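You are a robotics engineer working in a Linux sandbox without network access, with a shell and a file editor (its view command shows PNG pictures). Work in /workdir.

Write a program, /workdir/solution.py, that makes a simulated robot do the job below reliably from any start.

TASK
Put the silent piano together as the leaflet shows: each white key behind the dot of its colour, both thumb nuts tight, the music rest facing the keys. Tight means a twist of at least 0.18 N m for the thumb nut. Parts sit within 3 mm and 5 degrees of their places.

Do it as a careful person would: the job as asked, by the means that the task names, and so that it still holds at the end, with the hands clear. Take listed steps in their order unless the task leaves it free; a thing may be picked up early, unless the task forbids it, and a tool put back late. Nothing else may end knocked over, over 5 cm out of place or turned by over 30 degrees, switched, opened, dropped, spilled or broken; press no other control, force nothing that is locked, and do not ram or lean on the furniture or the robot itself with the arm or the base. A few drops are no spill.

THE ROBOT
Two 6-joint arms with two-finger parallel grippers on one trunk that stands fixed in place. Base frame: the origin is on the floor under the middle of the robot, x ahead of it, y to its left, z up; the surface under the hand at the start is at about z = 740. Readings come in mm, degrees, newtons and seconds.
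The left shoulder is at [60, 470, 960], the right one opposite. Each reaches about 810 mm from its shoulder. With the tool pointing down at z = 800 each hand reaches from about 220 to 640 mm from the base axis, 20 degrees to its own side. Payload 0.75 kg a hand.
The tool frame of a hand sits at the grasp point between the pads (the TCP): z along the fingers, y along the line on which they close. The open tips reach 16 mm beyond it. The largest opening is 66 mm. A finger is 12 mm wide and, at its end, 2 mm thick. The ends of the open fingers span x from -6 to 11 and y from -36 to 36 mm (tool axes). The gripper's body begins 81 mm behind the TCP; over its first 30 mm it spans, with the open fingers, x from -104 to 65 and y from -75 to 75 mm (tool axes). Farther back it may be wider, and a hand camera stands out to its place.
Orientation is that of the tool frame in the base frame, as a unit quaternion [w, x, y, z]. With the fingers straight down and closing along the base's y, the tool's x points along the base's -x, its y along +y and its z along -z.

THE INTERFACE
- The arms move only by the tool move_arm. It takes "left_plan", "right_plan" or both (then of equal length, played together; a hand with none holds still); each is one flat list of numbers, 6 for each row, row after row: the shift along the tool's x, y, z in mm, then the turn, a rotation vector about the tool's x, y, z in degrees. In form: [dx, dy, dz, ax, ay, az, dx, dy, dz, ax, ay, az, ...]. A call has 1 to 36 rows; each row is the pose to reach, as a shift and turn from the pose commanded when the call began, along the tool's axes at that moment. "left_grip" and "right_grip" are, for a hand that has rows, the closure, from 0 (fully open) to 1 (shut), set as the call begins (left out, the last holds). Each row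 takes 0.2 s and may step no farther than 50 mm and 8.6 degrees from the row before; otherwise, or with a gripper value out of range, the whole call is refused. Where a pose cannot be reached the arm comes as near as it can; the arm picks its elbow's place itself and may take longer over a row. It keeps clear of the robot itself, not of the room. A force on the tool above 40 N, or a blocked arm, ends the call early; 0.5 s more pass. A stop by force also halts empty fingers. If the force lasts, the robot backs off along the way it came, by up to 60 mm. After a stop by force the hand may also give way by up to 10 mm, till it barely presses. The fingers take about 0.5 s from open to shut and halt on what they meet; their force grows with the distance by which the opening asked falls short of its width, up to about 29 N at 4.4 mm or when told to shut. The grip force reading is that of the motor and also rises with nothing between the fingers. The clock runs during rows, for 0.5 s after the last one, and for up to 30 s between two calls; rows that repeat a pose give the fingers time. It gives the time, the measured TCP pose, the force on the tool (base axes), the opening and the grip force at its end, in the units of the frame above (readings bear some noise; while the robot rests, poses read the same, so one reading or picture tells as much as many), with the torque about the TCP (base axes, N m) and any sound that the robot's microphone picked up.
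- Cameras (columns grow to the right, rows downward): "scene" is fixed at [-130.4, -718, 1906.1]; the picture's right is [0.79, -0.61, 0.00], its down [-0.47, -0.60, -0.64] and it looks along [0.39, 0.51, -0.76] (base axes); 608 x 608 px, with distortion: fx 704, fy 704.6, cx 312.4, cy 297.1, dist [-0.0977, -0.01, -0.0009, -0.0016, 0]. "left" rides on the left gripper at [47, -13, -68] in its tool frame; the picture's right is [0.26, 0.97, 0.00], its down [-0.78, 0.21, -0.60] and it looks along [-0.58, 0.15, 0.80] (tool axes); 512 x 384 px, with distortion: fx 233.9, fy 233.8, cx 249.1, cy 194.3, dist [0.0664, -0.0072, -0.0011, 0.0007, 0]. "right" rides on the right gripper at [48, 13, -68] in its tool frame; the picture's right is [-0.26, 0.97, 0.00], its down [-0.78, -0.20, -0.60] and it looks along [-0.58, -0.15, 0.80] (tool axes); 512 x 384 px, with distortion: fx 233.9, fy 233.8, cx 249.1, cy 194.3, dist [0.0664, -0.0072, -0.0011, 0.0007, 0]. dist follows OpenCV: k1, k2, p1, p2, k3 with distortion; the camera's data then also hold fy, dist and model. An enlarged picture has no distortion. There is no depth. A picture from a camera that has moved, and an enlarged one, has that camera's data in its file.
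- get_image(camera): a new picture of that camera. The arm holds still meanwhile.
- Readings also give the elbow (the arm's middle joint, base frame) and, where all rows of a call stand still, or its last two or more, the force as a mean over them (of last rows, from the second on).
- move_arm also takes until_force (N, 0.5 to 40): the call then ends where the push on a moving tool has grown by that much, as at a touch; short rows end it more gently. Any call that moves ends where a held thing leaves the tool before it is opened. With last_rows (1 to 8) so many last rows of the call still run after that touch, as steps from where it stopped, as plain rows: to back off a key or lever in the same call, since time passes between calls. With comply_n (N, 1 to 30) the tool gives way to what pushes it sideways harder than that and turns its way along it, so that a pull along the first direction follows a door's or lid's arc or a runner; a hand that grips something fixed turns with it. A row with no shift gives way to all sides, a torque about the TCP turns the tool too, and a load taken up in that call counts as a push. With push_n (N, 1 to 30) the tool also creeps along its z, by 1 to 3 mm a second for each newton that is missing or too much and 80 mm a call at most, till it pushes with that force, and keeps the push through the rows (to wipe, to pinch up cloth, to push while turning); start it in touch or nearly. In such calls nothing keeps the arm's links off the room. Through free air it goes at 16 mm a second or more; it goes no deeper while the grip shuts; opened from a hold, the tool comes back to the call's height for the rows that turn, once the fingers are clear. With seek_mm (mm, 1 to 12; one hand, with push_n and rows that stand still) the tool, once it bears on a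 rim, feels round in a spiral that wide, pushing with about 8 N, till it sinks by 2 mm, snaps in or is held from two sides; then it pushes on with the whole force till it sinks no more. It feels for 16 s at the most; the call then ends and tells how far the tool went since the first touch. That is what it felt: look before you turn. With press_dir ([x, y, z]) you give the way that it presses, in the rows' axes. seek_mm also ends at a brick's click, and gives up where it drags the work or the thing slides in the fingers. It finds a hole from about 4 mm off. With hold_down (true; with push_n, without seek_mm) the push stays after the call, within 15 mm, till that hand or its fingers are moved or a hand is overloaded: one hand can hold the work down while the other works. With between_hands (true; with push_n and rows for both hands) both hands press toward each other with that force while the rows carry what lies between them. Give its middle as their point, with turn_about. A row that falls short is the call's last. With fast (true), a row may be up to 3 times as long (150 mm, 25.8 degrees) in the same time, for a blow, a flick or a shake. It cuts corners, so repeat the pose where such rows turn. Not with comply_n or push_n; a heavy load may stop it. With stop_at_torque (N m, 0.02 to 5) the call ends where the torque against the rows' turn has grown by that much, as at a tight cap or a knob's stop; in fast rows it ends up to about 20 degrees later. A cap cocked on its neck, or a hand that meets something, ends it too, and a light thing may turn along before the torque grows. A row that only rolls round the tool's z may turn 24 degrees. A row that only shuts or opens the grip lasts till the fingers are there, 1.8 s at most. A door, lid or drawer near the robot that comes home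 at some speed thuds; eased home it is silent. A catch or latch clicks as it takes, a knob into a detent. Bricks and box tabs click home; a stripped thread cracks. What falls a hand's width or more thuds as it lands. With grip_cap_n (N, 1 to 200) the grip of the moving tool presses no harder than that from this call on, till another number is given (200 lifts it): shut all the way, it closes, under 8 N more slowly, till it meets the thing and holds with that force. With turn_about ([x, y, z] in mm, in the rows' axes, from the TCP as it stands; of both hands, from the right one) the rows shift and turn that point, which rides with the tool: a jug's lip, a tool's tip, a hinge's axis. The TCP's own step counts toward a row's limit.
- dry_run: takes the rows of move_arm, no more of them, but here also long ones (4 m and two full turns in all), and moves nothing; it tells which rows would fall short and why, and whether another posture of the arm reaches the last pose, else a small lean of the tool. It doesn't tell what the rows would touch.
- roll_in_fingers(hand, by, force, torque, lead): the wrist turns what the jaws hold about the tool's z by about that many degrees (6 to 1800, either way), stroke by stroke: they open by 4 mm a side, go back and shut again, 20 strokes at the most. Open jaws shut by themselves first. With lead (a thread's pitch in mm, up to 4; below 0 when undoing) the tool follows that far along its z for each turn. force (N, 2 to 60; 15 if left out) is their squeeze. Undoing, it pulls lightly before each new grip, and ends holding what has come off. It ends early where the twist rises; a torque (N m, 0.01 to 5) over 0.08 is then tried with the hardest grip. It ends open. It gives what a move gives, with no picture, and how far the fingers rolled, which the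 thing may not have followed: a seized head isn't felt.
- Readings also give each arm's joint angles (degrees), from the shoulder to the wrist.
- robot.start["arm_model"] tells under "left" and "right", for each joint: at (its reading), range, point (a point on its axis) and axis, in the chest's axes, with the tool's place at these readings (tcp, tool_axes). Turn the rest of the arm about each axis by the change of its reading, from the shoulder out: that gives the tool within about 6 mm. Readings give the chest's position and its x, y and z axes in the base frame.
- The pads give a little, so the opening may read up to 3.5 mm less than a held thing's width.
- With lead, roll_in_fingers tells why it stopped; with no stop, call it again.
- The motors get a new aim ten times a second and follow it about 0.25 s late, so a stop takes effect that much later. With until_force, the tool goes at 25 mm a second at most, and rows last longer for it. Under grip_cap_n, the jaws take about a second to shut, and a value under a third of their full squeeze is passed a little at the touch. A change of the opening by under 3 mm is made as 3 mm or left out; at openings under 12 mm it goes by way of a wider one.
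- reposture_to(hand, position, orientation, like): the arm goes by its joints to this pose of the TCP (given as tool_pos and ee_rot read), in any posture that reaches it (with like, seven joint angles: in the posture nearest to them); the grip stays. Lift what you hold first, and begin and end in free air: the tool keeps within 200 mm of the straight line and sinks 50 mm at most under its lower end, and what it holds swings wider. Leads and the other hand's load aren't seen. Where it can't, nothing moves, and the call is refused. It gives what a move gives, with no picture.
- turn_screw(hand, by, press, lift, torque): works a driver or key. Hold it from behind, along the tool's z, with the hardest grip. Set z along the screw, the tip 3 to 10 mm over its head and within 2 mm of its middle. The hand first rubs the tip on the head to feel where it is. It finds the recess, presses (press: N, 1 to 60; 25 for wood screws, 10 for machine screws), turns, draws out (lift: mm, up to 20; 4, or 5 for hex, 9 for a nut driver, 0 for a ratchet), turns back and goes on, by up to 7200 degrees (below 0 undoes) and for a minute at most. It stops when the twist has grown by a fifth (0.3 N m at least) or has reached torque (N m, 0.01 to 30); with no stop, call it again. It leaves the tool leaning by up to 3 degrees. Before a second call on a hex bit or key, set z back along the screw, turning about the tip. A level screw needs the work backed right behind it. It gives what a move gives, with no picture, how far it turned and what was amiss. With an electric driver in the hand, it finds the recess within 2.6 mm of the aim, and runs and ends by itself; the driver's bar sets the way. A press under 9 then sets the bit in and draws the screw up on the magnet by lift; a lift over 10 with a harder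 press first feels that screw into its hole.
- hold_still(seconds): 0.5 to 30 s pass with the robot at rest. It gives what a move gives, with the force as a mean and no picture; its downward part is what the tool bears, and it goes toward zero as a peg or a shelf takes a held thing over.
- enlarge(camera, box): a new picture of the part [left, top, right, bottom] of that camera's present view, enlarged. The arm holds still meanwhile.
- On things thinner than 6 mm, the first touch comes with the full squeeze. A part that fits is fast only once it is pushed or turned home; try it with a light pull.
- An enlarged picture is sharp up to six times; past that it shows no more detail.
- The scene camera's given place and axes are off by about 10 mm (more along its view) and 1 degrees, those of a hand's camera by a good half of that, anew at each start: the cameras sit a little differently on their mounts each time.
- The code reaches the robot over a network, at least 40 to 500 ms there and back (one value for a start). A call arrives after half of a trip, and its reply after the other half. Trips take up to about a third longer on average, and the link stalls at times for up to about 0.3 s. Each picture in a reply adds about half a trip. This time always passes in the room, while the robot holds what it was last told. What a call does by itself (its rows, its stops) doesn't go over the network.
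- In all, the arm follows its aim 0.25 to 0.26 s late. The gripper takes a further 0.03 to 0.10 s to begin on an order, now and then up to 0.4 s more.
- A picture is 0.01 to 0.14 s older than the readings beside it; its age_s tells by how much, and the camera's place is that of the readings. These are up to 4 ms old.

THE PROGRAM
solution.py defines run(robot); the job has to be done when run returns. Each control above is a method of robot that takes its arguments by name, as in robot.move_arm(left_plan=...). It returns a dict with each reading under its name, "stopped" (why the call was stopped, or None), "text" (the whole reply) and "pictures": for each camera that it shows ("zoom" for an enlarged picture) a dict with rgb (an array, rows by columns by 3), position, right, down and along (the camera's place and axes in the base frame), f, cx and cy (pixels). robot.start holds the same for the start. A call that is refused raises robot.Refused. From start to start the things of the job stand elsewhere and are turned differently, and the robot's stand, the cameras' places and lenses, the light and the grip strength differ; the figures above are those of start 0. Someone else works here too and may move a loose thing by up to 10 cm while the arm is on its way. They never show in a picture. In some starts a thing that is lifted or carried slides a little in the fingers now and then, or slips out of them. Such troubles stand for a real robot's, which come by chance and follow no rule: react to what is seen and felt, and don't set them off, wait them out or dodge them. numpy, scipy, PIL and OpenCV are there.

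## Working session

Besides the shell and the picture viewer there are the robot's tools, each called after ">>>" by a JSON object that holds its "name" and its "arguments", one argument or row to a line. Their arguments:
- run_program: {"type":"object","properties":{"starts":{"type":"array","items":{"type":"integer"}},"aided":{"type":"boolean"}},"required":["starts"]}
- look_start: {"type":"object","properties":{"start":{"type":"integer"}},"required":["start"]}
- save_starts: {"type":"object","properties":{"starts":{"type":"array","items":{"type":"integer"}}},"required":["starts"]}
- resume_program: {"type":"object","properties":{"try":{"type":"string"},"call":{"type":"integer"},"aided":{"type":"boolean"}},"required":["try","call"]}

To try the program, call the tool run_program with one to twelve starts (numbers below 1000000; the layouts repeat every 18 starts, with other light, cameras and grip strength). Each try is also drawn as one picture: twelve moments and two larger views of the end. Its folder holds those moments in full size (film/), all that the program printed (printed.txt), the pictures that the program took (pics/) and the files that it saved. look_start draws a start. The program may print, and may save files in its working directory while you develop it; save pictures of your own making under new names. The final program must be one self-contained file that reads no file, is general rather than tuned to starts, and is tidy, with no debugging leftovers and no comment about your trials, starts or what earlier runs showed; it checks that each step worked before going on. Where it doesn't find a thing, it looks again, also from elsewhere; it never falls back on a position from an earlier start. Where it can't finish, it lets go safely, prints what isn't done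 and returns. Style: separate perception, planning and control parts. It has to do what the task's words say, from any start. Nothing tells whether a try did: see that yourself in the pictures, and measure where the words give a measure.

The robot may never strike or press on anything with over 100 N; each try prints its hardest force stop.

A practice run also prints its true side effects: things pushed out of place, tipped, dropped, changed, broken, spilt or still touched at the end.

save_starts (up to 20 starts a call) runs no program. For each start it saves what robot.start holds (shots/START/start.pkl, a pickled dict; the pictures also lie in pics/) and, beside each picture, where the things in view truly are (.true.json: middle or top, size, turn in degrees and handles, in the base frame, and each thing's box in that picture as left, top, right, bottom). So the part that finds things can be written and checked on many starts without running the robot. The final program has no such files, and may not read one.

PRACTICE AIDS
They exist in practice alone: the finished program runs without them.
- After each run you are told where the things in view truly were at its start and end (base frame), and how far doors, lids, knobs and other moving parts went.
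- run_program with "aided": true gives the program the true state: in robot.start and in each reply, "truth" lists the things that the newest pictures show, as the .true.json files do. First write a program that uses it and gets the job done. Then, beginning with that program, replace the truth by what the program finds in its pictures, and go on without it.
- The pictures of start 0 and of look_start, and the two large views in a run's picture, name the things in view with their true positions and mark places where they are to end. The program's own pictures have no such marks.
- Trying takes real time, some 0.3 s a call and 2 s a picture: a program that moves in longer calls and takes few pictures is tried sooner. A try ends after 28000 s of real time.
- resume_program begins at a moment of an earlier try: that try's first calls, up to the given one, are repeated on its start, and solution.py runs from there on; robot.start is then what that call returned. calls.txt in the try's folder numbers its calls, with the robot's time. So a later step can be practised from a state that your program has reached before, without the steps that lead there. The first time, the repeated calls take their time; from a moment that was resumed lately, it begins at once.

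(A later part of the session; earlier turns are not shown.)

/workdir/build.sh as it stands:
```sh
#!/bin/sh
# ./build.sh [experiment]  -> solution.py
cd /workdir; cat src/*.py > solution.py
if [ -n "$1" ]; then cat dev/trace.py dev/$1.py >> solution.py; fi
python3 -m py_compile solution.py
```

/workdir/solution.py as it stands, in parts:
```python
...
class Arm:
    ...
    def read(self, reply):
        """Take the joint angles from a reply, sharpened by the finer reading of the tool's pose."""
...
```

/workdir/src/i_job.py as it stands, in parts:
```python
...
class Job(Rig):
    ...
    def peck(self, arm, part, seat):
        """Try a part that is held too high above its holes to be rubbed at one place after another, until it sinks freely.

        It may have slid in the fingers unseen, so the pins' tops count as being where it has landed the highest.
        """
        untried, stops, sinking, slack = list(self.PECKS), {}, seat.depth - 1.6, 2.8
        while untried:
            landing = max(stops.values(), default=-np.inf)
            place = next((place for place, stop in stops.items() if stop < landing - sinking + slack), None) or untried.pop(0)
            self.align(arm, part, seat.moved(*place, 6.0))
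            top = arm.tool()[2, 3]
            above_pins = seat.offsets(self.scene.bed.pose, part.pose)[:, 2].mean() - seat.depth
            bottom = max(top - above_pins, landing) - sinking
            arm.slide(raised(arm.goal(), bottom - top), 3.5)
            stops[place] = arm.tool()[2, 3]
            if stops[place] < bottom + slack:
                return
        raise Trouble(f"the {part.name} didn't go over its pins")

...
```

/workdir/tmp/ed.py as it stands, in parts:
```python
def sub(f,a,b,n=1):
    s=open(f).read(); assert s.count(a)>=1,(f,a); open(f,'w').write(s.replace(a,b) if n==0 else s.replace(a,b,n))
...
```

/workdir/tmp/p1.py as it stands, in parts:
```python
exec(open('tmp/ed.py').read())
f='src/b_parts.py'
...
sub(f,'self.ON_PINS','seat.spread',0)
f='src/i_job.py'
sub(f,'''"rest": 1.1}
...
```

```bash
cd /workdir && for r in runs/021_* runs/01[78]_*; do [ -f $r/notes.txt ] && awk -v r=$r '/INSERT music/{f=1} f&&/LOWER/{g=1; printf "%s before %s\n", r, last} f&&/offsets/{last=$0; if(g){print "      ", $0}} f&&/lowered|TROUBLE/{print "      ", $0; g=0} /SEATED music|RECOVER/{f=0}' $r/notes.txt; done | cut -c1-130 | head -90
```

```text
runs/021_start59 before [774 1762]   offsets [-0.06  0.13 12.89 -0.06  0.27 12.7 ]
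       [776 1765]   offsets [-0.06  0.75  1.36 -0.07  0.59  1.09]
       [777 1768]   lowered [-0.04  0.72  0.89 -0.04  0.53  0.41]
runs/021_start61 before [735 1681]   offsets [ 0.91  0.22 14.36  0.91 -0.25 14.95]
       [737 1684]   offsets [ 0.92 -0.21  2.54  0.92  0.53  3.2 ]
       [738 1687]   lowered [ 1.03 -0.17  2.13  1.02  0.86  3.19]
runs/021_start62 before [713 1496]   offsets [-0.7  -0.76 11.86 -0.71 -0.4  12.24]
       [715 1498]   offsets [-1.2   1.65  8.28 -1.2   1.36  7.31]
       [718 1503]   offsets [-1.75  0.17  8.63 -1.76  0.07  6.88]
       [721 1509]   offsets [-1.71  0.2   8.6  -1.72  0.18  6.71]
       [724 1515]   offsets [-1.77 -0.85  8.73 -1.79 -0.01  6.66]
       [727 1520]   offsets [-1.98 -0.77  8.84 -2.01  0.27  6.36]
       [727 1520] TROUBLE in lower the music rest didn't go over its pins
runs/021_start62 before [734 1532]   offsets [-0.78 -0.23 13.23 -0.78  0.22 13.05]
       [736 1535]   offsets [-1.27  1.83  8.14 -1.28  1.78  6.99]
       [739 1540]   offsets [-1.48  0.34  8.41 -1.49  0.5   6.72]
       [742 1545]   offsets [-1.7  -0.16  8.5  -1.72  0.07  6.53]
       [745 1551]   offsets [-1.74 -0.47  8.54 -1.76 -0.08  6.5 ]
       [748 1556]   offsets [-1.78 -1.37  8.79 -1.8  -0.46  6.6 ]
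       [748 1556] TROUBLE in lower the music rest didn't go over its pins
       [766 1590] TROUBLE in insert the music rest doesn't come over its pins
runs/021_start62 before [788 1642]   offsets [ 0.76  0.11 12.94  0.76 -0.04 13.71]
       [790 1645]   offsets [ 0.01  5.1   9.38 -0.01  3.9   8.28]
       [790 1645] TROUBLE in lower the music rest didn't go over its pins
runs/021_start62 before [795 1652]   offsets [ 0.13  0.46 12.13  0.13  0.22 11.86]
       [797 1655]   offsets [0.37 5.12 9.03 0.36 4.14 7.74]
       [797 1655] TROUBLE in lower the music rest didn't go over its pins
runs/021_start62 before [802 1662]   offsets [ 0.72 -0.33 12.3   0.72 -0.43 12.59]
       [804 1665]   offsets [ 0.97 -0.09  0.89  0.97  0.07  1.12]
       [805 1667]   lowered [ 0.34 -0.25  0.95  0.34  0.02  0.82]
       [812 1679] TROUBLE in insert the music rest isn't on its pins
runs/021_start62 before [822 1697]   offsets [-0.08  0.69 12.36 -0.08  0.93 12.72]
       [824 1700]   offsets [-0.45  0.01  1.86 -0.45  0.67  1.55]
       [825 1702]   lowered [-0.53  0.3   1.47 -0.53  0.94  1.16]
runs/021_start63 before [759 1536]   offsets [-0.11  0.16 14.84 -0.13  0.39 12.76]
       [761 1539]   offsets [ 1.06  0.15  1.76  1.05 -0.19  0.57]
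       [762 1542]   lowered [0.9  0.36 1.39 0.9  0.05 0.27]
runs/021_start75 before [708 1436]   offsets [ 0.44 -0.39 12.59  0.44 -0.38 12.88]
       [710 1439]   offsets [-0.23 -0.24  1.86 -0.23  0.19  1.82]
       [711 1441]   lowered [-0.2  -0.46  0.59 -0.21  0.42  0.57]
runs/021_start76 before [702 1450]   offsets [-0.77 -0.24 13.16 -0.77  0.05 13.68]
       [704 1453]   offsets [ 0.18 -0.05  1.69  0.18  0.53  1.21]
       [705 1455]   lowered [-0.17  0.28  1.96 -0.17  0.75  1.07]
runs/021_start77 before [783 1576]   offsets [-0.69  0.07 10.79 -0.69  0.08 10.84]
       [785 1579]   offsets [-1.38  2.79  7.31 -1.39  2.13  6.46]
       [788 1584]   offsets [ 0.37 -0.85  0.68  0.37 -0.46  0.14]
       [789 1587]   lowered [-0.12 -0.34  1.39 -0.12 -0.15  0.95]
runs/021_start79 before [824 1563]   offsets [-0.72 -0.7  12.69 -0.72 -0.95 12.17]
       [826 1565]   offsets [-0.6  -0.34  1.4  -0.6  -0.05  1.38]
       [827 1567]   lowered [-0.58 -0.52  0.36 -0.58 -0.11  0.54]
runs/021_start80 before [680 1213]   offsets [ 0.4   0.55 11.37  0.4   0.51 11.52]
       [682 1215]   offsets [0.16 4.43 8.12 0.15 3.37 6.81]
       [685 1220]   offsets [1.64 3.52 6.09 1.62 2.03 4.67]
       [688 1225]   offsets [2.37 3.82 5.37 2.35 2.23 4.31]
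       [691 1230]   offsets [3.38 4.41 4.3  3.37 2.64 3.95]
       [692 1232]   lowered [3.54 3.77 4.44 3.53 2.59 4.08]
       [699 1241] TROUBLE in insert the music rest isn't on its pins
runs/021_start81 before [703 1344]   offsets [-0.42 -0.02 12.58 -0.42 -0.39 12.8 ]
       [705 1346]   offsets [-0.83  2.34 10.59 -0.83  2.34  9.5 ]
       [708 1352]   offsets [-1.27  1.9  10.6  -1.27  1.26  9.4 ]
       [711 1358]   offsets [-1.21  0.92 10.62 -1.21  0.38  9.54]
       [714 1363]   offsets [-1.01 -0.95 10.47 -1.02 -0.73  8.97]
       [717 1369]   offsets [ 1.91 -1.55  1.17  1.91 -2.29  0.83]
       [718 1371]   lowered [ 0.78 -0.02  0.69  0.78 -0.75  0.42]
runs/021_start97 before [837 1617]   offsets [-1.32  0.42 12.55 -1.32  0.36 12.08]
       [839 1619]   offsets [-1.2   0.43  3.81 -1.2   0.64  3.78]
       [840 1621]   lowered [-0.91  0.41  3.65 -0.91  0.7   3.76]
```

```bash
cd /workdir && python3 - <<'EOF'
exec(open('tmp/ed.py').read())
sub('src/i_job.py',"seat.depth - 1.6, 2.8","seat.depth - 1.6, 3.5")
EOF
./build.sh && cp solution.py tmp/solution_v13.py && rm -rf tmp/src_v13 && cp -r src tmp/src_v13 && ./build.sh e9 && sync; df -h /workdir | tail -1; du -sh runs
```

```text
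/dev/vda        252G  6.5G   75G   8% /
4.9G	runs
```

>>> {"name": "run_program", "arguments": {
  "starts": [66,67,68,69,70,71,72,74,78,82,83,91],
  "aided": true
}}

```text
start 66: the program ran to its end; ended at 1643 s after 777 calls; force stops 0; side effects: none; picture: runs/025_start66/film.png
truly, at the start (base frame, mm): key bed middle [502.0, -49.0, 772.0], turned -84.0 degrees; red dot key middle [536.0, 326.0, 747.0], turned -87.0 degrees; black key middle [528.0, -326.0, 753.0], turned -91.0 degrees; orange dot key middle [479.0, 120.0, 747.0], turned -87.0 degrees; black key middle [580.0, -363.0, 753.0], turned -92.0 degrees; yellow dot key middle [524.0, 242.0, 747.0], turned -89.0 degrees; green dot key middle [494.0, -273.0, 747.0], turned -84.0 degrees; black key middle [577.0, -408.0, 753.0], turned -87.0 degrees; teal dot key middle [443.0, 422.0, 747.0], turned -90.0 degrees; black key middle [535.0, -453.0, 753.0], turned -94.0 degrees; blue dot key middle [518.0, -215.0, 747.0], turned -90.0 degrees; black key middle [499.0, -538.0, 753.0], turned -95.0 degrees; purple dot key middle [517.0, 281.0, 747.0], turned -90.0 degrees; pink dot key middle [578.0, 171.0, 747.0], turned 91.0 degrees; key rail middle [676.0, 478.0, 752.0], turned -177.0 degrees; music rest middle [368.0, -429.0, 782.0], turned -117.0 degrees
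truly, at the end (base frame, mm): key bed middle [477.0, -51.0, 772.0], turned -81.0 degrees; red dot key middle [473.0, 32.0, 771.0], turned -81.0 degrees; black key middle [513.0, -69.0, 777.0], turned -81.0 degrees; orange dot key middle [476.0, 9.0, 771.0], turned -81.0 degrees; black key middle [517.0, -95.0, 777.0], turned -82.0 degrees; yellow dot key middle [480.0, -14.0, 771.0], turned -82.0 degrees; green dot key middle [484.0, -38.0, 771.0], turned -82.0 degrees; black key middle [503.0, -1.0, 777.0], turned -81.0 degrees; teal dot key middle [487.0, -61.0, 771.0], turned -81.0 degrees; black key middle [509.0, -42.0, 777.0], turned -81.0 degrees; blue dot key middle [491.0, -84.0, 771.0], turned -82.0 degrees; black key middle [498.0, 26.0, 777.0], turned -81.0 degrees; purple dot key middle [494.0, -107.0, 771.0], turned -82.0 degrees; pink dot key middle [498.0, -131.0, 771.0], turned -82.0 degrees; key rail middle [519.0, -45.0, 796.0], turned 99.0 degrees; music rest middle [522.0, -45.0, 840.0], turned -81.0 degrees
survey 200; white 594; Setback: the black key doesn't come over its pins.
black 894; Setback: the key rail doesn't lie as it was put down.
rail 991; Setback: the key bed isn't where it was.
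A thumb nut takes 0.36 N m.
A thumb nut takes 0.47 N m.
nut 1567; rest 1637; real 9640 cpu 169 pics 197 mem 243

start 67: the program ran to its end; ended at 1422 s after 734 calls; force stops 2, the hardest at 40 N; side effects: none; picture: runs/025_start67/film.png
truly, at the start (base frame, mm): key bed middle [450.0, -96.0, 772.0], turned -87.0 degrees; red dot key middle [518.0, 275.0, 747.0], turned -90.0 degrees; black key middle [502.0, -367.0, 753.0], turned -90.0 degrees; orange dot key middle [521.0, 78.0, 747.0], turned -91.0 degrees; black key middle [581.0, -404.0, 753.0], turned -94.0 degrees; yellow dot key middle [580.0, 170.0, 747.0], turned -85.0 degrees; green dot key middle [491.0, -322.0, 747.0], turned -95.0 degrees; black key middle [524.0, -451.0, 753.0], turned -98.0 degrees; teal dot key middle [590.0, 385.0, 747.0], turned -72.0 degrees; black key middle [518.0, -506.0, 753.0], turned -92.0 degrees; blue dot key middle [506.0, -264.0, 747.0], turned -95.0 degrees; black key middle [554.0, -571.0, 753.0], turned -88.0 degrees; purple dot key middle [527.0, 231.0, 747.0], turned -92.0 degrees; pink dot key middle [518.0, 120.0, 747.0], turned -90.0 degrees; key rail middle [336.0, 250.0, 752.0], turned -81.0 degrees; music rest middle [369.0, -503.0, 782.0], turned -100.0 degrees
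truly, at the end (base frame, mm): key bed middle [426.0, -96.0, 772.0], turned -84.0 degrees; red dot key middle [426.0, -13.0, 771.0], turned -84.0 degrees; black key middle [461.0, -116.0, 777.0], turned -84.0 degrees; orange dot key middle [428.0, -36.0, 771.0], turned -84.0 degrees; black key middle [458.0, -89.0, 777.0], turned -84.0 degrees; yellow dot key middle [431.0, -60.0, 771.0], turned -84.0 degrees; green dot key middle [433.0, -83.0, 771.0], turned -84.0 degrees; black key middle [464.0, -142.0, 777.0], turned -84.0 degrees; teal dot key middle [436.0, -107.0, 771.0], turned -84.0 degrees; black key middle [452.0, -20.0, 777.0], turned -84.0 degrees; blue dot key middle [438.0, -130.0, 771.0], turned -84.0 degrees; black key middle [454.0, -48.0, 777.0], turned -84.0 degrees; purple dot key middle [440.0, -153.0, 771.0], turned -84.0 degrees; pink dot key middle [443.0, -177.0, 771.0], turned -84.0 degrees; key rail middle [469.0, -91.0, 796.0], turned 96.0 degrees; music rest middle [470.0, -91.0, 840.0], turned -84.0 degrees
survey 144; Setback: the red key doesn't sink to its seat.
Setback: the orange key doesn't sink to its seat.
white 571; Setback: the black key or its neighbour has moved.
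Setback: the black key or its neighbour has moved.
black 805; Setback: the left arm was stopped in row 11 (left hand): the force on the tool passed its limit at 40 N (the readings are from after the stop); the commanded pose is now the measured one.
rail 925; Setback: the right arm was stopped in row 4 (right hand): the force on the tool passed its limit at 40 N (the readings are from after the stop); the commanded pose is now the measured one.
A thumb nut takes 0.32 N m.
A thumb nut takes 0.35 N m.
nut 1356; rest 1415; real 7981 cpu 138 pics 180 mem 227

start 68: the program ran to its end; ended at 1189 s after 661 calls; force stops 0; side effects: none; picture: runs/025_start68/film.png
truly, at the start (base frame, mm): key bed middle [425.0, -101.0, 772.0], turned -85.0 degrees; red dot key middle [468.0, 292.0, 747.0], turned -79.0 degrees; black key middle [520.0, -371.0, 753.0], turned -85.0 degrees; orange dot key middle [475.0, 82.0, 747.0], turned -92.0 degrees; black key middle [503.0, -424.0, 753.0], turned -91.0 degrees; yellow dot key middle [461.0, 176.0, 747.0], turned -87.0 degrees; green dot key middle [480.0, -316.0, 747.0], turned -96.0 degrees; black key middle [498.0, -456.0, 753.0], turned -88.0 degrees; teal dot key middle [484.0, 410.0, 747.0], turned 72.0 degrees; black key middle [509.0, -488.0, 753.0], turned -90.0 degrees; blue dot key middle [468.0, -265.0, 747.0], turned -90.0 degrees; black key middle [512.0, -558.0, 753.0], turned -90.0 degrees; purple dot key middle [468.0, 231.0, 747.0], turned -90.0 degrees; pink dot key middle [468.0, 128.0, 747.0], turned -90.0 degrees; key rail middle [297.0, 223.0, 752.0], turned -95.0 degrees; music rest middle [319.0, -522.0, 782.0], turned -78.0 degrees
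truly, at the end (base frame, mm): key bed middle [402.0, -101.0, 772.0], turned -86.0 degrees; red dot key middle [404.0, -19.0, 771.0], turned -86.0 degrees; black key middle [438.0, -149.0, 777.0], turned -86.0 degrees; orange dot key middle [406.0, -42.0, 771.0], turned -86.0 degrees; black key middle [436.0, -122.0, 777.0], turned -86.0 degrees; yellow dot key middle [408.0, -66.0, 771.0], turned -86.0 degrees; green dot key middle [409.0, -89.0, 771.0], turned -86.0 degrees; black key middle [434.0, -96.0, 777.0], turned -86.0 degrees; teal dot key middle [411.0, -112.0, 771.0], turned -86.0 degrees; black key middle [429.0, -26.0, 777.0], turned -86.0 degrees; blue dot key middle [412.0, -136.0, 771.0], turned -86.0 degrees; black key middle [431.0, -54.0, 777.0], turned -86.0 degrees; purple dot key middle [414.0, -159.0, 771.0], turned -86.0 degrees; pink dot key middle [415.0, -183.0, 771.0], turned -86.0 degrees; key rail middle [443.0, -98.0, 796.0], turned -86.0 degrees; music rest middle [446.0, -97.0, 840.0], turned -86.0 degrees
survey 169; white 498; black 666; rail 713; A thumb nut takes 0.44 N m.
A thumb nut takes 0.37 N m.
nut 1120; rest 1183; real 6629 cpu 121 pics 168 mem 226

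start 69: the program ran to its end; ended at 1353 s after 674 calls; force stops 0; side effects: none; picture: runs/025_start69/film.png
truly, at the start (base frame, mm): key bed middle [457.0, -91.0, 772.0], turned -91.0 degrees; red dot key middle [461.0, 278.0, 747.0], turned -88.0 degrees; black key middle [488.0, -374.0, 753.0], turned -91.0 degrees; orange dot key middle [468.0, 67.0, 747.0], turned -90.0 degrees; black key middle [496.0, -422.0, 753.0], turned -91.0 degrees; yellow dot key middle [527.0, 167.0, 747.0], turned -94.0 degrees; green dot key middle [463.0, -322.0, 747.0], turned -91.0 degrees; black key middle [505.0, -459.0, 753.0], turned -95.0 degrees; teal dot key middle [583.0, 343.0, 747.0], turned 89.0 degrees; black key middle [536.0, -511.0, 753.0], turned -91.0 degrees; blue dot key middle [479.0, -264.0, 747.0], turned -85.0 degrees; black key middle [512.0, -583.0, 753.0], turned -89.0 degrees; purple dot key middle [464.0, 230.0, 747.0], turned -89.0 degrees; pink dot key middle [474.0, 113.0, 747.0], turned -87.0 degrees; key rail middle [272.0, 106.0, 752.0], turned -85.0 degrees; music rest middle [354.0, -490.0, 782.0], turned -85.0 degrees
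truly, at the end (base frame, mm): key bed middle [435.0, -105.0, 772.0], turned -93.0 degrees; red dot key middle [447.0, -23.0, 771.0], turned -93.0 degrees; black key middle [467.0, -130.0, 777.0], turned -93.0 degrees; orange dot key middle [439.0, 56.0, 747.0], turned -90.0 degrees; black key middle [470.0, -62.0, 777.0], turned -93.0 degrees; yellow dot key middle [445.0, -70.0, 771.0], turned -93.0 degrees; green dot key middle [444.0, -93.0, 771.0], turned -93.0 degrees; black key middle [471.0, -34.0, 777.0], turned -93.0 degrees; teal dot key middle [443.0, -117.0, 771.0], turned -93.0 degrees; black key middle [465.0, -157.0, 777.0], turned -93.0 degrees; blue dot key middle [442.0, -140.0, 771.0], turned -93.0 degrees; black key middle [468.0, -103.0, 777.0], turned -93.0 degrees; purple dot key middle [441.0, -164.0, 771.0], turned -93.0 degrees; pink dot key middle [439.0, -187.0, 771.0], turned -93.0 degrees; key rail middle [478.0, -107.0, 796.0], turned -92.0 degrees; music rest middle [480.0, -107.0, 840.0], turned -93.0 degrees
survey 155; Setback: the orange key or its neighbour has moved.
Setback: the teal key doesn't sink to its seat.
Setback: no hand can get at the orange key.
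Setback: no hand can get at the orange key.
Setback: no hand can get at the orange key.
Setback: no hand can get at the orange key.
Setback: no hand can get at the orange key.
Setback: no hand can get at the orange key.
Setback: no hand can get at the orange key.
Setback: no hand can get at the orange key.
Setback: no hand can get at the orange key.
Setback: no hand can get at the orange key.
Setback: no hand can get at the orange key.
Setback: no hand can get at the orange key.
Setback: no hand can get at the orange key.
Setback: no hand can get at the orange key.
Setback: no hand can get at the orange key.
Setback: no hand can get at the orange key.
Setback: no hand can get at the orange key.
white FAILED (1 left) no hand can get at the orange key 561; black 845; rail 881; A thumb nut takes 0.35 N m.
A thumb nut takes 0.40 N m.
nut 1283; rest 1347; real 7065 cpu 133 pics 162 mem 234

start 70: the program ran to its end; ended at 1336 s after 733 calls; force stops 0; side effects: none; picture: runs/025_start70/film.png
truly, at the start (base frame, mm): key bed middle [512.0, -153.0, 772.0], turned -85.0 degrees; red dot key middle [517.0, 225.0, 747.0], turned -90.0 degrees; black key middle [542.0, -418.0, 753.0], turned -90.0 degrees; orange dot key middle [521.0, 30.0, 747.0], turned -90.0 degrees; black key middle [539.0, -471.0, 753.0], turned -88.0 degrees; yellow dot key middle [518.0, 140.0, 747.0], turned -92.0 degrees; green dot key middle [560.0, -374.0, 747.0], turned -94.0 degrees; black key middle [519.0, -511.0, 753.0], turned -90.0 degrees; teal dot key middle [474.0, 395.0, 747.0], turned 150.0 degrees; black key middle [673.0, -551.0, 753.0], turned -93.0 degrees; blue dot key middle [518.0, -315.0, 747.0], turned -90.0 degrees; black key middle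 [499.0, -629.0, 753.0], turned -79.0 degrees; purple dot key middle [517.0, 181.0, 747.0], turned -90.0 degrees; pink dot key middle [516.0, 75.0, 747.0], turned -87.0 degrees; key rail middle [341.0, 124.0, 752.0], turned -95.0 degrees; music rest middle [331.0, -543.0, 782.0], turned -89.0 degrees
truly, at the end (base frame, mm): key bed middle [492.0, -159.0, 772.0], turned -85.0 degrees; red dot key middle [493.0, -77.0, 771.0], turned -85.0 degrees; black key middle [529.0, -206.0, 777.0], turned -85.0 degrees; orange dot key middle [495.0, -100.0, 771.0], turned -85.0 degrees; black key middle [524.0, -153.0, 777.0], turned -85.0 degrees; yellow dot key middle [498.0, -124.0, 771.0], turned -85.0 degrees; green dot key middle [500.0, -147.0, 771.0], turned -85.0 degrees; black key middle [527.0, -180.0, 777.0], turned -85.0 degrees; teal dot key middle [502.0, -170.0, 771.0], turned -85.0 degrees; black key middle [518.0, -84.0, 777.0], turned -85.0 degrees; blue dot key middle [503.0, -194.0, 771.0], turned -85.0 degrees; black key middle [521.0, -112.0, 777.0], turned -85.0 degrees; purple dot key middle [505.0, -217.0, 771.0], turned -85.0 degrees; pink dot key middle [507.0, -240.0, 771.0], turned -85.0 degrees; key rail middle [534.0, -155.0, 796.0], turned -85.0 degrees; music rest middle [536.0, -155.0, 840.0], turned -85.0 degrees
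survey 167; Setback: the left arm was stopped in row 7 (left hand): the held thing left the tool; the commanded pose is now the measured one.
Setback: the right arm was stopped in row 4 (right hand): the held thing left the tool; the commanded pose is now the measured one.
white 619; black 832; rail 862; A thumb nut takes 0.46 N m.
Setback: the thumb nut didn't go on its stud.
A thumb nut takes 0.41 N m.
nut 1277; rest 1330; real 7626 cpu 146 pics 188 mem 245

start 71: the program ran to its end; ended at 2302 s after 901 calls; force stops 0; side effects: kb nut1 on the floor; picture: runs/025_start71/film.png
truly, at the start (base frame, mm): key bed middle [534.0, -53.0, 772.0], turned -88.0 degrees; red dot key middle [518.0, 325.0, 747.0], turned -90.0 degrees; black key middle [521.0, -312.0, 753.0], turned -88.0 degrees; orange dot key middle [541.0, 129.0, 747.0], turned -92.0 degrees; black key middle [587.0, -362.0, 753.0], turned -85.0 degrees; yellow dot key middle [580.0, 226.0, 747.0], turned -86.0 degrees; green dot key middle [545.0, -271.0, 747.0], turned -92.0 degrees; black key middle [561.0, -405.0, 753.0], turned -88.0 degrees; teal dot key middle [605.0, 461.0, 747.0], turned 140.0 degrees; black key middle [521.0, -447.0, 753.0], turned -84.0 degrees; blue dot key middle [520.0, -214.0, 747.0], turned -90.0 degrees; black key middle [553.0, -531.0, 753.0], turned -97.0 degrees; purple dot key middle [587.0, 281.0, 747.0], turned -89.0 degrees; pink dot key middle [517.0, 173.0, 747.0], turned -91.0 degrees; key rail middle [338.0, 229.0, 752.0], turned 85.0 degrees; music rest middle [344.0, -452.0, 782.0], turned -115.0 degrees
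truly, at the end (base frame, mm): key bed middle [419.0, -179.0, 772.0], turned -93.0 degrees; red dot key middle [431.0, -96.0, 771.0], turned -93.0 degrees; black key middle [450.0, -230.0, 777.0], turned -93.0 degrees; orange dot key middle [430.0, -120.0, 771.0], turned -93.0 degrees; black key middle [451.0, -203.0, 777.0], turned -93.0 degrees; yellow dot key middle [429.0, -143.0, 771.0], turned -93.0 degrees; green dot key middle [428.0, -167.0, 771.0], turned -93.0 degrees; black key middle [452.0, -176.0, 777.0], turned -93.0 degrees; teal dot key middle [427.0, -190.0, 771.0], turned -93.0 degrees; black key middle [454.0, -135.0, 777.0], turned -93.0 degrees; blue dot key middle [426.0, -214.0, 771.0], turned -93.0 degrees; black key middle [456.0, -107.0, 777.0], turned -93.0 degrees; purple dot key middle [425.0, -237.0, 771.0], turned -93.0 degrees; pink dot key middle [424.0, -261.0, 771.0], turned -93.0 degrees; key rail middle [461.0, -181.0, 796.0], turned 87.0 degrees; music rest middle [344.0, -452.0, 782.0], turned -115.0 degrees
survey 181; Setback: the left arm was stopped in row 5 (left hand): the held thing left the tool; the commanded pose is now the measured one.
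white 609; Setback: the right arm was stopped in row 11 (right hand): the held thing left the tool; the commanded pose is now the measured one.
black 948; Setback: the key rail isn't where it was.
rail 1076; Setback: the right arm was stopped in row 10 (right hand): the held thing left the tool; the commanded pose is now the measured one.
Setback: the right arm was stopped in row 9 (right hand): the held thing left the tool; the commanded pose is now the measured one.
A thumb nut takes 0.35 N m.
Setback: the thumb nut is not to be seen.
Setback: the thumb nut is not to be seen.
Setback: the thumb nut is not to be seen.
try: r = f(self, *a, **k)
             ~^^^^^^^^^^^^^^^
  File "solution.py", line 2219, in look_from
    picture = self.lenses[arm.hand] = arm.picture()
                                      ~~~~~~~~~~~^^
  File "solution.py", line 2921, in picture
    p = _picture(self, *a, **k); p.number = LOG['pics'] - 1
  File "solution.py", line 2038, in picture
    data = self.robot.enlarge(camera=self.hand, box=self.WHOLE_PICTURE)["pictures"]["zoom"]
           ~~~~~~~~~~~~~~~~~~^^^^^^^^^^^^^^^^^^^^^^^^^^^^^^^^^^^^^^^^^^
  File "solution.py", line 2910, in f
    if LOG.get('clock', 0) > CAP[0]: raise TimeoutError('cap')
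                                     ^^^^^^^^^^^^^^^^^^^^^^^^^
TimeoutError: cap

real 9743 cpu 496 pics 259 mem 277

start 72: the program ran to its end; ended at 1310 s after 722 calls; force stops 0; side effects: none; picture: runs/025_start72/film.png
truly, at the start (base frame, mm): key bed middle [433.0, 51.0, 772.0], turned -84.0 degrees; red dot key middle [433.0, 425.0, 747.0], turned -89.0 degrees; black key middle [450.0, -223.0, 753.0], turned -89.0 degrees; orange dot key middle [418.0, 217.0, 747.0], turned -90.0 degrees; black key middle [537.0, -269.0, 753.0], turned -90.0 degrees; yellow dot key middle [418.0, 327.0, 747.0], turned -90.0 degrees; green dot key middle [460.0, -166.0, 747.0], turned -90.0 degrees; black key middle [459.0, -314.0, 753.0], turned -93.0 degrees; teal dot key middle [488.0, 553.0, 747.0], turned -123.0 degrees; black key middle [442.0, -347.0, 753.0], turned -90.0 degrees; blue dot key middle [438.0, -119.0, 747.0], turned -93.0 degrees; black key middle [472.0, -431.0, 753.0], turned -108.0 degrees; purple dot key middle [459.0, 374.0, 747.0], turned -89.0 degrees; pink dot key middle [469.0, 272.0, 747.0], turned -86.0 degrees; key rail middle [228.0, 420.0, 752.0], turned 82.0 degrees; music rest middle [284.0, -289.0, 782.0], turned -117.0 degrees
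truly, at the end (base frame, mm): key bed middle [407.0, 49.0, 772.0], turned -85.0 degrees; red dot key middle [408.0, 132.0, 771.0], turned -85.0 degrees; black key middle [433.0, 124.0, 777.0], turned -85.0 degrees; orange dot key middle [410.0, 108.0, 771.0], turned -85.0 degrees; black key middle [444.0, 2.0, 777.0], turned -85.0 degrees; yellow dot key middle [412.0, 85.0, 771.0], turned -85.0 degrees; green dot key middle [414.0, 61.0, 771.0], turned -85.0 degrees; black key middle [436.0, 96.0, 777.0], turned -85.0 degrees; teal dot key middle [416.0, 38.0, 771.0], turned -85.0 degrees; black key middle [440.0, 55.0, 777.0], turned -85.0 degrees; blue dot key middle [419.0, 15.0, 771.0], turned -85.0 degrees; black key middle [442.0, 29.0, 777.0], turned -85.0 degrees; purple dot key middle [421.0, -9.0, 771.0], turned -85.0 degrees; pink dot key middle [422.0, -32.0, 771.0], turned -85.0 degrees; key rail middle [449.0, 53.0, 796.0], turned -85.0 degrees; music rest middle [451.0, 53.0, 840.0], turned -85.0 degrees
survey 135; white 418; black 700; rail 766; Setback: the left arm was stopped in row 18 (left hand): the held thing left the tool; the commanded pose is now the measured one.
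Setback: the thumb nut isn't where it was.
Setback: the thumb nut or its neighbour has moved.
Setback: the thumb nut or its neighbour has moved.
A thumb nut takes 0.37 N m.
A thumb nut takes 0.33 N m.
nut 1235; rest 1303; real 8130 cpu 148 pics 176 mem 241

start 74: the program ran to its end; ended at 1512 s after 696 calls; force stops 0; side effects: none; picture: runs/025_start74/film.png
truly, at the start (base frame, mm): key bed middle [487.0, 10.0, 772.0], turned -89.0 degrees; red dot key middle [554.0, 399.0, 747.0], turned -101.0 degrees; black key middle [542.0, -268.0, 753.0], turned -90.0 degrees; orange dot key middle [575.0, 179.0, 747.0], turned -92.0 degrees; black key middle [543.0, -312.0, 753.0], turned -90.0 degrees; yellow dot key middle [516.0, 285.0, 747.0], turned -89.0 degrees; green dot key middle [515.0, -229.0, 747.0], turned -87.0 degrees; black key middle [543.0, -349.0, 753.0], turned -95.0 degrees; teal dot key middle [445.0, 540.0, 747.0], turned 96.0 degrees; black key middle [487.0, -402.0, 753.0], turned -96.0 degrees; blue dot key middle [532.0, -150.0, 747.0], turned -93.0 degrees; black key middle [578.0, -469.0, 753.0], turned -96.0 degrees; purple dot key middle [509.0, 330.0, 747.0], turned -90.0 degrees; pink dot key middle [629.0, 230.0, 747.0], turned -89.0 degrees; key rail middle [340.0, 302.0, 752.0], turned -93.0 degrees; music rest middle [334.0, -342.0, 782.0], turned -81.0 degrees
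truly, at the end (base frame, mm): key bed middle [464.0, 6.0, 772.0], turned -86.0 degrees; red dot key middle [466.0, 89.0, 771.0], turned -86.0 degrees; black key middle [500.0, -42.0, 777.0], turned -86.0 degrees; orange dot key middle [468.0, 65.0, 771.0], turned -86.0 degrees; black key middle [498.0, -15.0, 777.0], turned -86.0 degrees; yellow dot key middle [470.0, 42.0, 771.0], turned -86.0 degrees; green dot key middle [471.0, 18.0, 771.0], turned -86.0 degrees; black key middle [492.0, 81.0, 777.0], turned -86.0 degrees; teal dot key middle [473.0, -5.0, 771.0], turned -86.0 degrees; black key middle [496.0, 12.0, 777.0], turned -86.0 degrees; blue dot key middle [475.0, -28.0, 771.0], turned -86.0 degrees; black key middle [493.0, 53.0, 777.0], turned -86.0 degrees; purple dot key middle [476.0, -52.0, 771.0], turned -86.0 degrees; pink dot key middle [478.0, -75.0, 771.0], turned -86.0 degrees; key rail middle [506.0, 9.0, 796.0], turned 94.0 degrees; music rest middle [508.0, 10.0, 840.0], turned -86.0 degrees
survey 139; white 581; black 863; rail 903; A thumb nut takes 0.49 N m.
A thumb nut takes 0.37 N m.
nut 1433; rest 1503; real 7941 cpu 135 pics 173 mem 222

start 78: the program ran to its end; ended at 1492 s after 735 calls; force stops 0; side effects: none; picture: runs/025_start78/film.png
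truly, at the start (base frame, mm): key bed middle [361.0, 49.0, 772.0], turned 85.0 degrees; red dot key middle [439.0, 434.0, 747.0], turned -88.0 degrees; black key middle [447.0, -215.0, 753.0], turned -89.0 degrees; orange dot key middle [418.0, 217.0, 747.0], turned -90.0 degrees; black key middle [444.0, -260.0, 753.0], turned -97.0 degrees; yellow dot key middle [475.0, 322.0, 747.0], turned 92.0 degrees; green dot key middle [396.0, -179.0, 747.0], turned -91.0 degrees; black key middle [435.0, -308.0, 753.0], turned -95.0 degrees; teal dot key middle [413.0, 525.0, 747.0], turned -99.0 degrees; black key middle [419.0, -349.0, 753.0], turned -91.0 degrees; blue dot key middle [436.0, -131.0, 747.0], turned -87.0 degrees; black key middle [447.0, -407.0, 753.0], turned -77.0 degrees; purple dot key middle [412.0, 378.0, 747.0], turned -87.0 degrees; pink dot key middle [391.0, 266.0, 747.0], turned -85.0 degrees; key rail middle [255.0, 476.0, 752.0], turned 90.0 degrees; music rest middle [220.0, -331.0, 782.0], turned -87.0 degrees
truly, at the end (base frame, mm): key bed middle [334.0, 45.0, 772.0], turned 82.0 degrees; red dot key middle [314.0, -35.0, 771.0], turned 82.0 degrees; black key middle [291.0, -22.0, 777.0], turned 82.0 degrees; orange dot key middle [317.0, -12.0, 771.0], turned 82.0 degrees; black key middle [295.0, 5.0, 777.0], turned 82.0 degrees; yellow dot key middle [321.0, 11.0, 771.0], turned 82.0 degrees; green dot key middle [324.0, 35.0, 771.0], turned 82.0 degrees; black key middle [301.0, 46.0, 777.0], turned 82.0 degrees; teal dot key middle [327.0, 58.0, 771.0], turned 82.0 degrees; black key middle [305.0, 73.0, 777.0], turned 82.0 degrees; blue dot key middle [331.0, 81.0, 771.0], turned 82.0 degrees; black key middle [309.0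, 100.0, 777.0], turned 82.0 degrees; purple dot key middle [334.0, 104.0, 771.0], turned 82.0 degrees; pink dot key middle [337.0, 128.0, 771.0], turned 82.0 degrees; key rail middle [292.0, 52.0, 796.0], turned -98.0 degrees; music rest middle [290.0, 52.0, 840.0], turned 82.0 degrees
survey 358; white 674; black 897; rail 944; A thumb nut takes 0.58 N m.
A thumb nut takes 0.35 N m.
nut 1354; rest 1485; real 8117 cpu 196 pics 193 mem 245

start 82: the program ran to its end; ended at 1245 s after 648 calls; force stops 0; side effects: none; picture: runs/025_start82/film.png
truly, at the start (base frame, mm): key bed middle [402.0, -89.0, 772.0], turned -89.0 degrees; red dot key middle [447.0, 284.0, 747.0], turned -93.0 degrees; black key middle [478.0, -369.0, 753.0], turned -89.0 degrees; orange dot key middle [399.0, 68.0, 747.0], turned -93.0 degrees; black key middle [474.0, -411.0, 753.0], turned -90.0 degrees; yellow dot key middle [445.0, 182.0, 747.0], turned -93.0 degrees; green dot key middle [450.0, -324.0, 747.0], turned -94.0 degrees; black key middle [475.0, -453.0, 753.0], turned -95.0 degrees; teal dot key middle [443.0, 440.0, 747.0], turned 129.0 degrees; black key middle [444.0, -507.0, 753.0], turned -90.0 degrees; blue dot key middle [480.0, -253.0, 747.0], turned -87.0 degrees; black key middle [439.0, -555.0, 753.0], turned -99.0 degrees; purple dot key middle [417.0, 231.0, 747.0], turned -90.0 degrees; pink dot key middle [491.0, 124.0, 747.0], turned -94.0 degrees; key rail middle [224.0, 247.0, 752.0], turned -89.0 degrees; music rest middle [273.0, -464.0, 782.0], turned -109.0 degrees
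truly, at the end (base frame, mm): key bed middle [385.0, -94.0, 772.0], turned -89.0 degrees; red dot key middle [392.0, -11.0, 771.0], turned -89.0 degrees; black key middle [417.0, -48.0, 777.0], turned -89.0 degrees; orange dot key middle [393.0, -35.0, 771.0], turned -89.0 degrees; black key middle [418.0, -89.0, 777.0], turned -89.0 degrees; yellow dot key middle [393.0, -58.0, 771.0], turned -89.0 degrees; green dot key middle [394.0, -82.0, 771.0], turned -89.0 degrees; black key middle [419.0, -116.0, 777.0], turned -89.0 degrees; teal dot key middle [394.0, -105.0, 771.0], turned -89.0 degrees; black key middle [420.0, -143.0, 777.0], turned -89.0 degrees; blue dot key middle [395.0, -129.0, 771.0], turned -89.0 degrees; black key middle [416.0, -20.0, 777.0], turned -89.0 degrees; purple dot key middle [395.0, -152.0, 771.0], turned -89.0 degrees; pink dot key middle [396.0, -176.0, 771.0], turned -89.0 degrees; key rail middle [428.0, -93.0, 796.0], turned 92.0 degrees; music rest middle [430.0, -94.0, 840.0], turned -89.0 degrees
survey 136; white 487; black 672; rail 738; A thumb nut takes 0.34 N m.
A thumb nut takes 0.35 N m.
nut 1177; rest 1238; real 7126 cpu 124 pics 160 mem 226

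start 83: the program ran to its end; ended at 1246 s after 639 calls; force stops 0; side effects: none; picture: runs/025_start83/film.png
truly, at the start (base frame, mm): key bed middle [361.0, -63.0, 772.0], turned -90.0 degrees; red dot key middle [436.0, 325.0, 747.0], turned -93.0 degrees; black key middle [432.0, -296.0, 753.0], turned -92.0 degrees; orange dot key middle [427.0, 90.0, 747.0], turned 88.0 degrees; black key middle [428.0, -349.0, 753.0], turned -102.0 degrees; yellow dot key middle [435.0, 231.0, 747.0], turned -90.0 degrees; green dot key middle [457.0, -259.0, 747.0], turned 90.0 degrees; black key middle [492.0, -404.0, 753.0], turned -90.0 degrees; teal dot key middle [329.0, 440.0, 747.0], turned -95.0 degrees; black key middle [422.0, -455.0, 753.0], turned -88.0 degrees; blue dot key middle [418.0, -215.0, 747.0], turned -90.0 degrees; black key middle [415.0, -541.0, 753.0], turned -84.0 degrees; purple dot key middle [417.0, 281.0, 747.0], turned -90.0 degrees; pink dot key middle [431.0, 159.0, 747.0], turned -92.0 degrees; key rail middle [248.0, 238.0, 752.0], turned -96.0 degrees; music rest middle [259.0, -443.0, 782.0], turned -100.0 degrees
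truly, at the end (base frame, mm): key bed middle [360.0, -52.0, 772.0], turned -93.0 degrees; red dot key middle [372.0, 29.0, 771.0], turned -93.0 degrees; black key middle [395.0, -9.0, 777.0], turned -93.0 degrees; orange dot key middle [371.0, 6.0, 771.0], turned -93.0 degrees; black key middle [393.0, -51.0, 777.0], turned -93.0 degrees; yellow dot key middle [370.0, -18.0, 771.0], turned -93.0 degrees; green dot key middle [369.0, -41.0, 771.0], turned -93.0 degrees; black key middle [396.0, 19.0, 777.0], turned -93.0 degrees; teal dot key middle [368.0, -65.0, 771.0], turned -93.0 degrees; black key middle [390.0, -104.0, 777.0], turned -93.0 degrees; blue dot key middle [367.0, -88.0, 771.0], turned -93.0 degrees; black key middle [392.0, -77.0, 777.0], turned -93.0 degrees; purple dot key middle [366.0, -111.0, 771.0], turned -93.0 degrees; pink dot key middle [364.0, -135.0, 771.0], turned -93.0 degrees; key rail middle [402.0, -54.0, 796.0], turned -93.0 degrees; music rest middle [404.0, -55.0, 840.0], turned -93.0 degrees
survey 127; Setback: the right arm was stopped in row 3 (right hand): the held thing left the tool; the commanded pose is now the measured one.
white 557; black 756; Setback: the key rail or its neighbour has moved.
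Setback: the key rail or its neighbour has moved.
rail 848; A thumb nut takes 0.38 N m.
Setback: the right arm was stopped in row 6 (right hand): the held thing left the tool; the commanded pose is now the measured one.
Setback: no hand can get at the thumb nut.
Setback: no hand can get at the thumb nut.
Setback: no hand can get at the thumb nut.
Setback: no hand can get at the thumb nut.
Setback: no hand can get at the thumb nut.
Setback: no hand can get at the thumb nut.
Setback: no hand can get at the thumb nut.
Setback: no hand can get at the thumb nut.
Setback: no hand can get at the thumb nut.
Setback: no hand can get at the thumb nut.
Setback: no hand can get at the thumb nut.
Setback: no hand can get at the thumb nut.
Setback: no hand can get at the thumb nut.
Setback: no hand can get at the thumb nut.
Setback: no hand can get at the thumb nut.
Setback: no hand can get at the thumb nut.
nut FAILED (1 left) no hand can get at the thumb nut 1187; rest 1240; real 6660 cpu 154 pics 170 mem 243

start 91: the program ran to its end; ended at 1435 s after 711 calls; force stops 0; side effects: none; picture: runs/025_start91/film.png
truly, at the start (base frame, mm): key bed middle [519.0, -164.0, 772.0], turned -91.0 degrees; red dot key middle [517.0, 227.0, 747.0], turned -94.0 degrees; black key middle [576.0, -418.0, 753.0], turned -87.0 degrees; orange dot key middle [533.0, 9.0, 747.0], turned -87.0 degrees; black key middle [569.0, -462.0, 753.0], turned -91.0 degrees; yellow dot key middle [563.0, 117.0, 747.0], turned -92.0 degrees; green dot key middle [575.0, -363.0, 747.0], turned -95.0 degrees; black key middle [518.0, -497.0, 753.0], turned -87.0 degrees; teal dot key middle [578.0, 314.0, 747.0], turned -84.0 degrees; black key middle [569.0, -539.0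, 753.0], turned -92.0 degrees; blue dot key middle [518.0, -315.0, 747.0], turned -90.0 degrees; black key middle [554.0, -600.0, 753.0], turned -82.0 degrees; purple dot key middle [534.0, 169.0, 747.0], turned -94.0 degrees; pink dot key middle [501.0, 60.0, 747.0], turned -93.0 degrees; key rail middle [322.0, 37.0, 752.0], turned -95.0 degrees; music rest middle [355.0, -501.0, 782.0], turned -60.0 degrees
truly, at the end (base frame, mm): key bed middle [497.0, -165.0, 772.0], turned -91.0 degrees; red dot key middle [507.0, -82.0, 771.0], turned -92.0 degrees; black key middle [529.0, -216.0, 777.0], turned -92.0 degrees; orange dot key middle [507.0, -106.0, 771.0], turned -91.0 degrees; black key middle [529.0, -189.0, 777.0], turned -91.0 degrees; yellow dot key middle [506.0, -130.0, 771.0], turned -91.0 degrees; green dot key middle [506.0, -153.0, 771.0], turned -91.0 degrees; black key middle [532.0, -93.0, 777.0], turned -91.0 degrees; teal dot key middle [505.0, -176.0, 771.0], turned -92.0 degrees; black key middle [531.0, -120.0, 777.0], turned -92.0 degrees; blue dot key middle [504.0, -200.0, 771.0], turned -91.0 degrees; black key middle [530.0, -162.0, 777.0], turned -91.0 degrees; purple dot key middle [504.0, -223.0, 771.0], turned -92.0 degrees; pink dot key middle [503.0, -247.0, 771.0], turned -92.0 degrees; key rail middle [540.0, -166.0, 796.0], turned -91.0 degrees; music rest middle [542.0, -166.0, 840.0], turned -91.0 degrees
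survey 192; white 651; black 885; rail 922; A thumb nut takes 0.40 N m.
A thumb nut takes 0.31 N m.
nut 1364; rest 1430; real 7742 cpu 155 pics 185 mem 225
```

```bash
cd /workdir && ./build.sh && sync && grep -n "orange" runs/025_start69/notes.txt | cut -c1-200 | head -20; echo; grep -n "left the tool" -B12 -A22 runs/025_start83/notes.txt | tail -36 | cut -c1-220
```

```text
64:[83 214] FETCH orange key left 0,-52,10/22 yaw90 cost 1.6 at [477.01  67.01] 
65:[86 225]   confirm orange key pic 30 [ 11.21 -28.79  -0.19   0.08   0.    -0.11] 0/0.00 0/0.00 67/0.19 150/0.99 57/0.15 52/0.37 67/0.22 115/1.00 62/0.23 83/0.79
66:[86 225] TROUBLE in fetch the orange key or its neighbour has moved
243:[254 558] TROUBLE in step no hand can get at the orange key
245:[255 561] TROUBLE in step no hand can get at the orange key
247:[255 561] TROUBLE in step no hand can get at the orange key
249:[255 561] TROUBLE in step no hand can get at the orange key
251:[255 561] TROUBLE in step no hand can get at the orange key
253:[255 561] TROUBLE in step no hand can get at the orange key
255:[255 561] TROUBLE in step no hand can get at the orange key
257:[255 561] TROUBLE in step no hand can get at the orange key
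259:[255 561] TROUBLE in step no hand can get at the orange key
261:[255 561] TROUBLE in step no hand can get at the orange key
263:[255 561] TROUBLE in step no hand can get at the orange key
265:[255 561] TROUBLE in step no hand can get at the orange key
267:[255 561] TROUBLE in step no hand can get at the orange key
269:[255 561] TROUBLE in step no hand can get at the orange key
271:[255 561] TROUBLE in step no hand can get at the orange key
273:[255 561] TROUBLE in step no hand can get at the orange key
275:[255 561] TROUBLE in step no hand can get at the orange key

606-[595 1146]   haul [ 9.61 -6.71  1.65] went [ 7.   -4.26  0.36] give [-0.98 -1.1  -1.01  0.36 -0.3   0.  ] open 27.2 force [ -2.   1. -18.]
607-[596 1147]   haul [ 5.65 -5.67  1.29] went [ 6.72 -4.74  0.59] give [-0.89 -1.3  -0.83  0.06 -0.08  0.  ] open 27.1 force [  2.   6. -18.]
608-[596 1147]   tow True
609-[598 1149]   grip 41.0 -> 41.0
610-[600 1151]   bed pic 158 [5.42 0.06 0.37 0.12 0.1  0.11] 338/0.34 910/0.89
611-[600 1151]   slid [359.41 -52.17] -92.7
612-[600 1151] FETCH thumb nut right -0,0,5/-14 yaw-30 cost 8.4 at [ 241.88 -312.88] 
613-[603 1163]   confirm thumb nut pic 159 [-0.98 -0.78  0.17  0.01 -0.    0.01] 64/0.91
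614-[604 1166]   ease [-1.22 -0.37  0.81  0.03  0.39  0.07] dq [-0.09 -0.12  0.03  0.08  0.48 -0.17] [ 1  1  1  1 -1 -1]
615-[605 1167]   grip 0.0 -> 25.0
616-[607 1169]   hold pic 160 [-0.22 -0.   -0.07 -0.13 -0.26 -0.  ] 35/1.00
617-[607 1169] INSERT thumb nut [-109.   43.   57.] lift 0.0 q [ 54.  61.  37.   8.  70. -33.]
618:[608 1171] move_arm stopped in row 6 (right hand): the held thing left the tool; the commanded pose is now the measured one ['stopped in row 6 (right hand): the held thing left the tool; the commanded pose is now the
619:[608 1171] TROUBLE in insert the right arm was stopped in row 6 (right hand): the held thing left the tool; the commanded pose is now the measured one
620-[608 1171] RECOVER
621-[610 1173]   grip 0.0 -> 0.0
622-[613 1179]   find_again thumb nut pic 161 None 33/0.75 0/0.00 0/0.00 6/0.16 0/0.00 0/0.00 0/0.00 5/0.09 42/0.95 0/0.00 0/0.00 0/0.00 0/0.00 0/0.00 0/0.00 0/0.00
623-[613 1179] look right pic 161 doubt 0.50 missing ['thumb']
624-[615 1187]   find_again thumb nut pic 162 (array([ 226., -354.,  754.]), array([ 0.,  0., -1.])) 24/0.92 0/0.00 6/0.27 0/0.00 0/0.00 25/0.74 2/0.18 27/0.63 27/1.00 0/0.00 3/0.16 5/0.26 33/0.82 0/0.00 0/0.00 13/0.38 2
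625-[615 1187] look right pic 162 doubt 0.50 missing []
626-[615 1187] DRAG thumb nut [ 226.41 -353.87  754.05] [ 0.  0. -1.]
627-[615 1187] TROUBLE in drag no hand can get at the thumb nut
628-[615 1187] RECOVER
629-[615 1187] DRAG thumb nut [ 226.41 -353.87  754.05] [ 0.  0. -1.]
630-[615 1187] TROUBLE in drag no hand can get at the thumb nut
631-[615 1187] RECOVER
632-[615 1187] DRAG thumb nut [ 226.41 -353.87  754.05] [ 0.  0. -1.]
633-[615 1187] TROUBLE in drag no hand can get at the thumb nut
634-[615 1187] RECOVER
635-[615 1187] DRAG thumb nut [ 226.41 -353.87  754.05] [ 0.  0. -1.]
636-[615 1187] TROUBLE in drag no hand can get at the thumb nut
637-[615 1187] RECOVER
638-[615 1187] DRAG thumb nut [ 226.41 -353.87  754.05] [ 0.  0. -1.]
639-[615 1187] TROUBLE in drag no hand can get at the thumb nut
640-[615 1187] RECOVER
641-[615 1187] DRAG thumb nut [ 226.41 -353.87  754.05] [ 0.  0. -1.]
```

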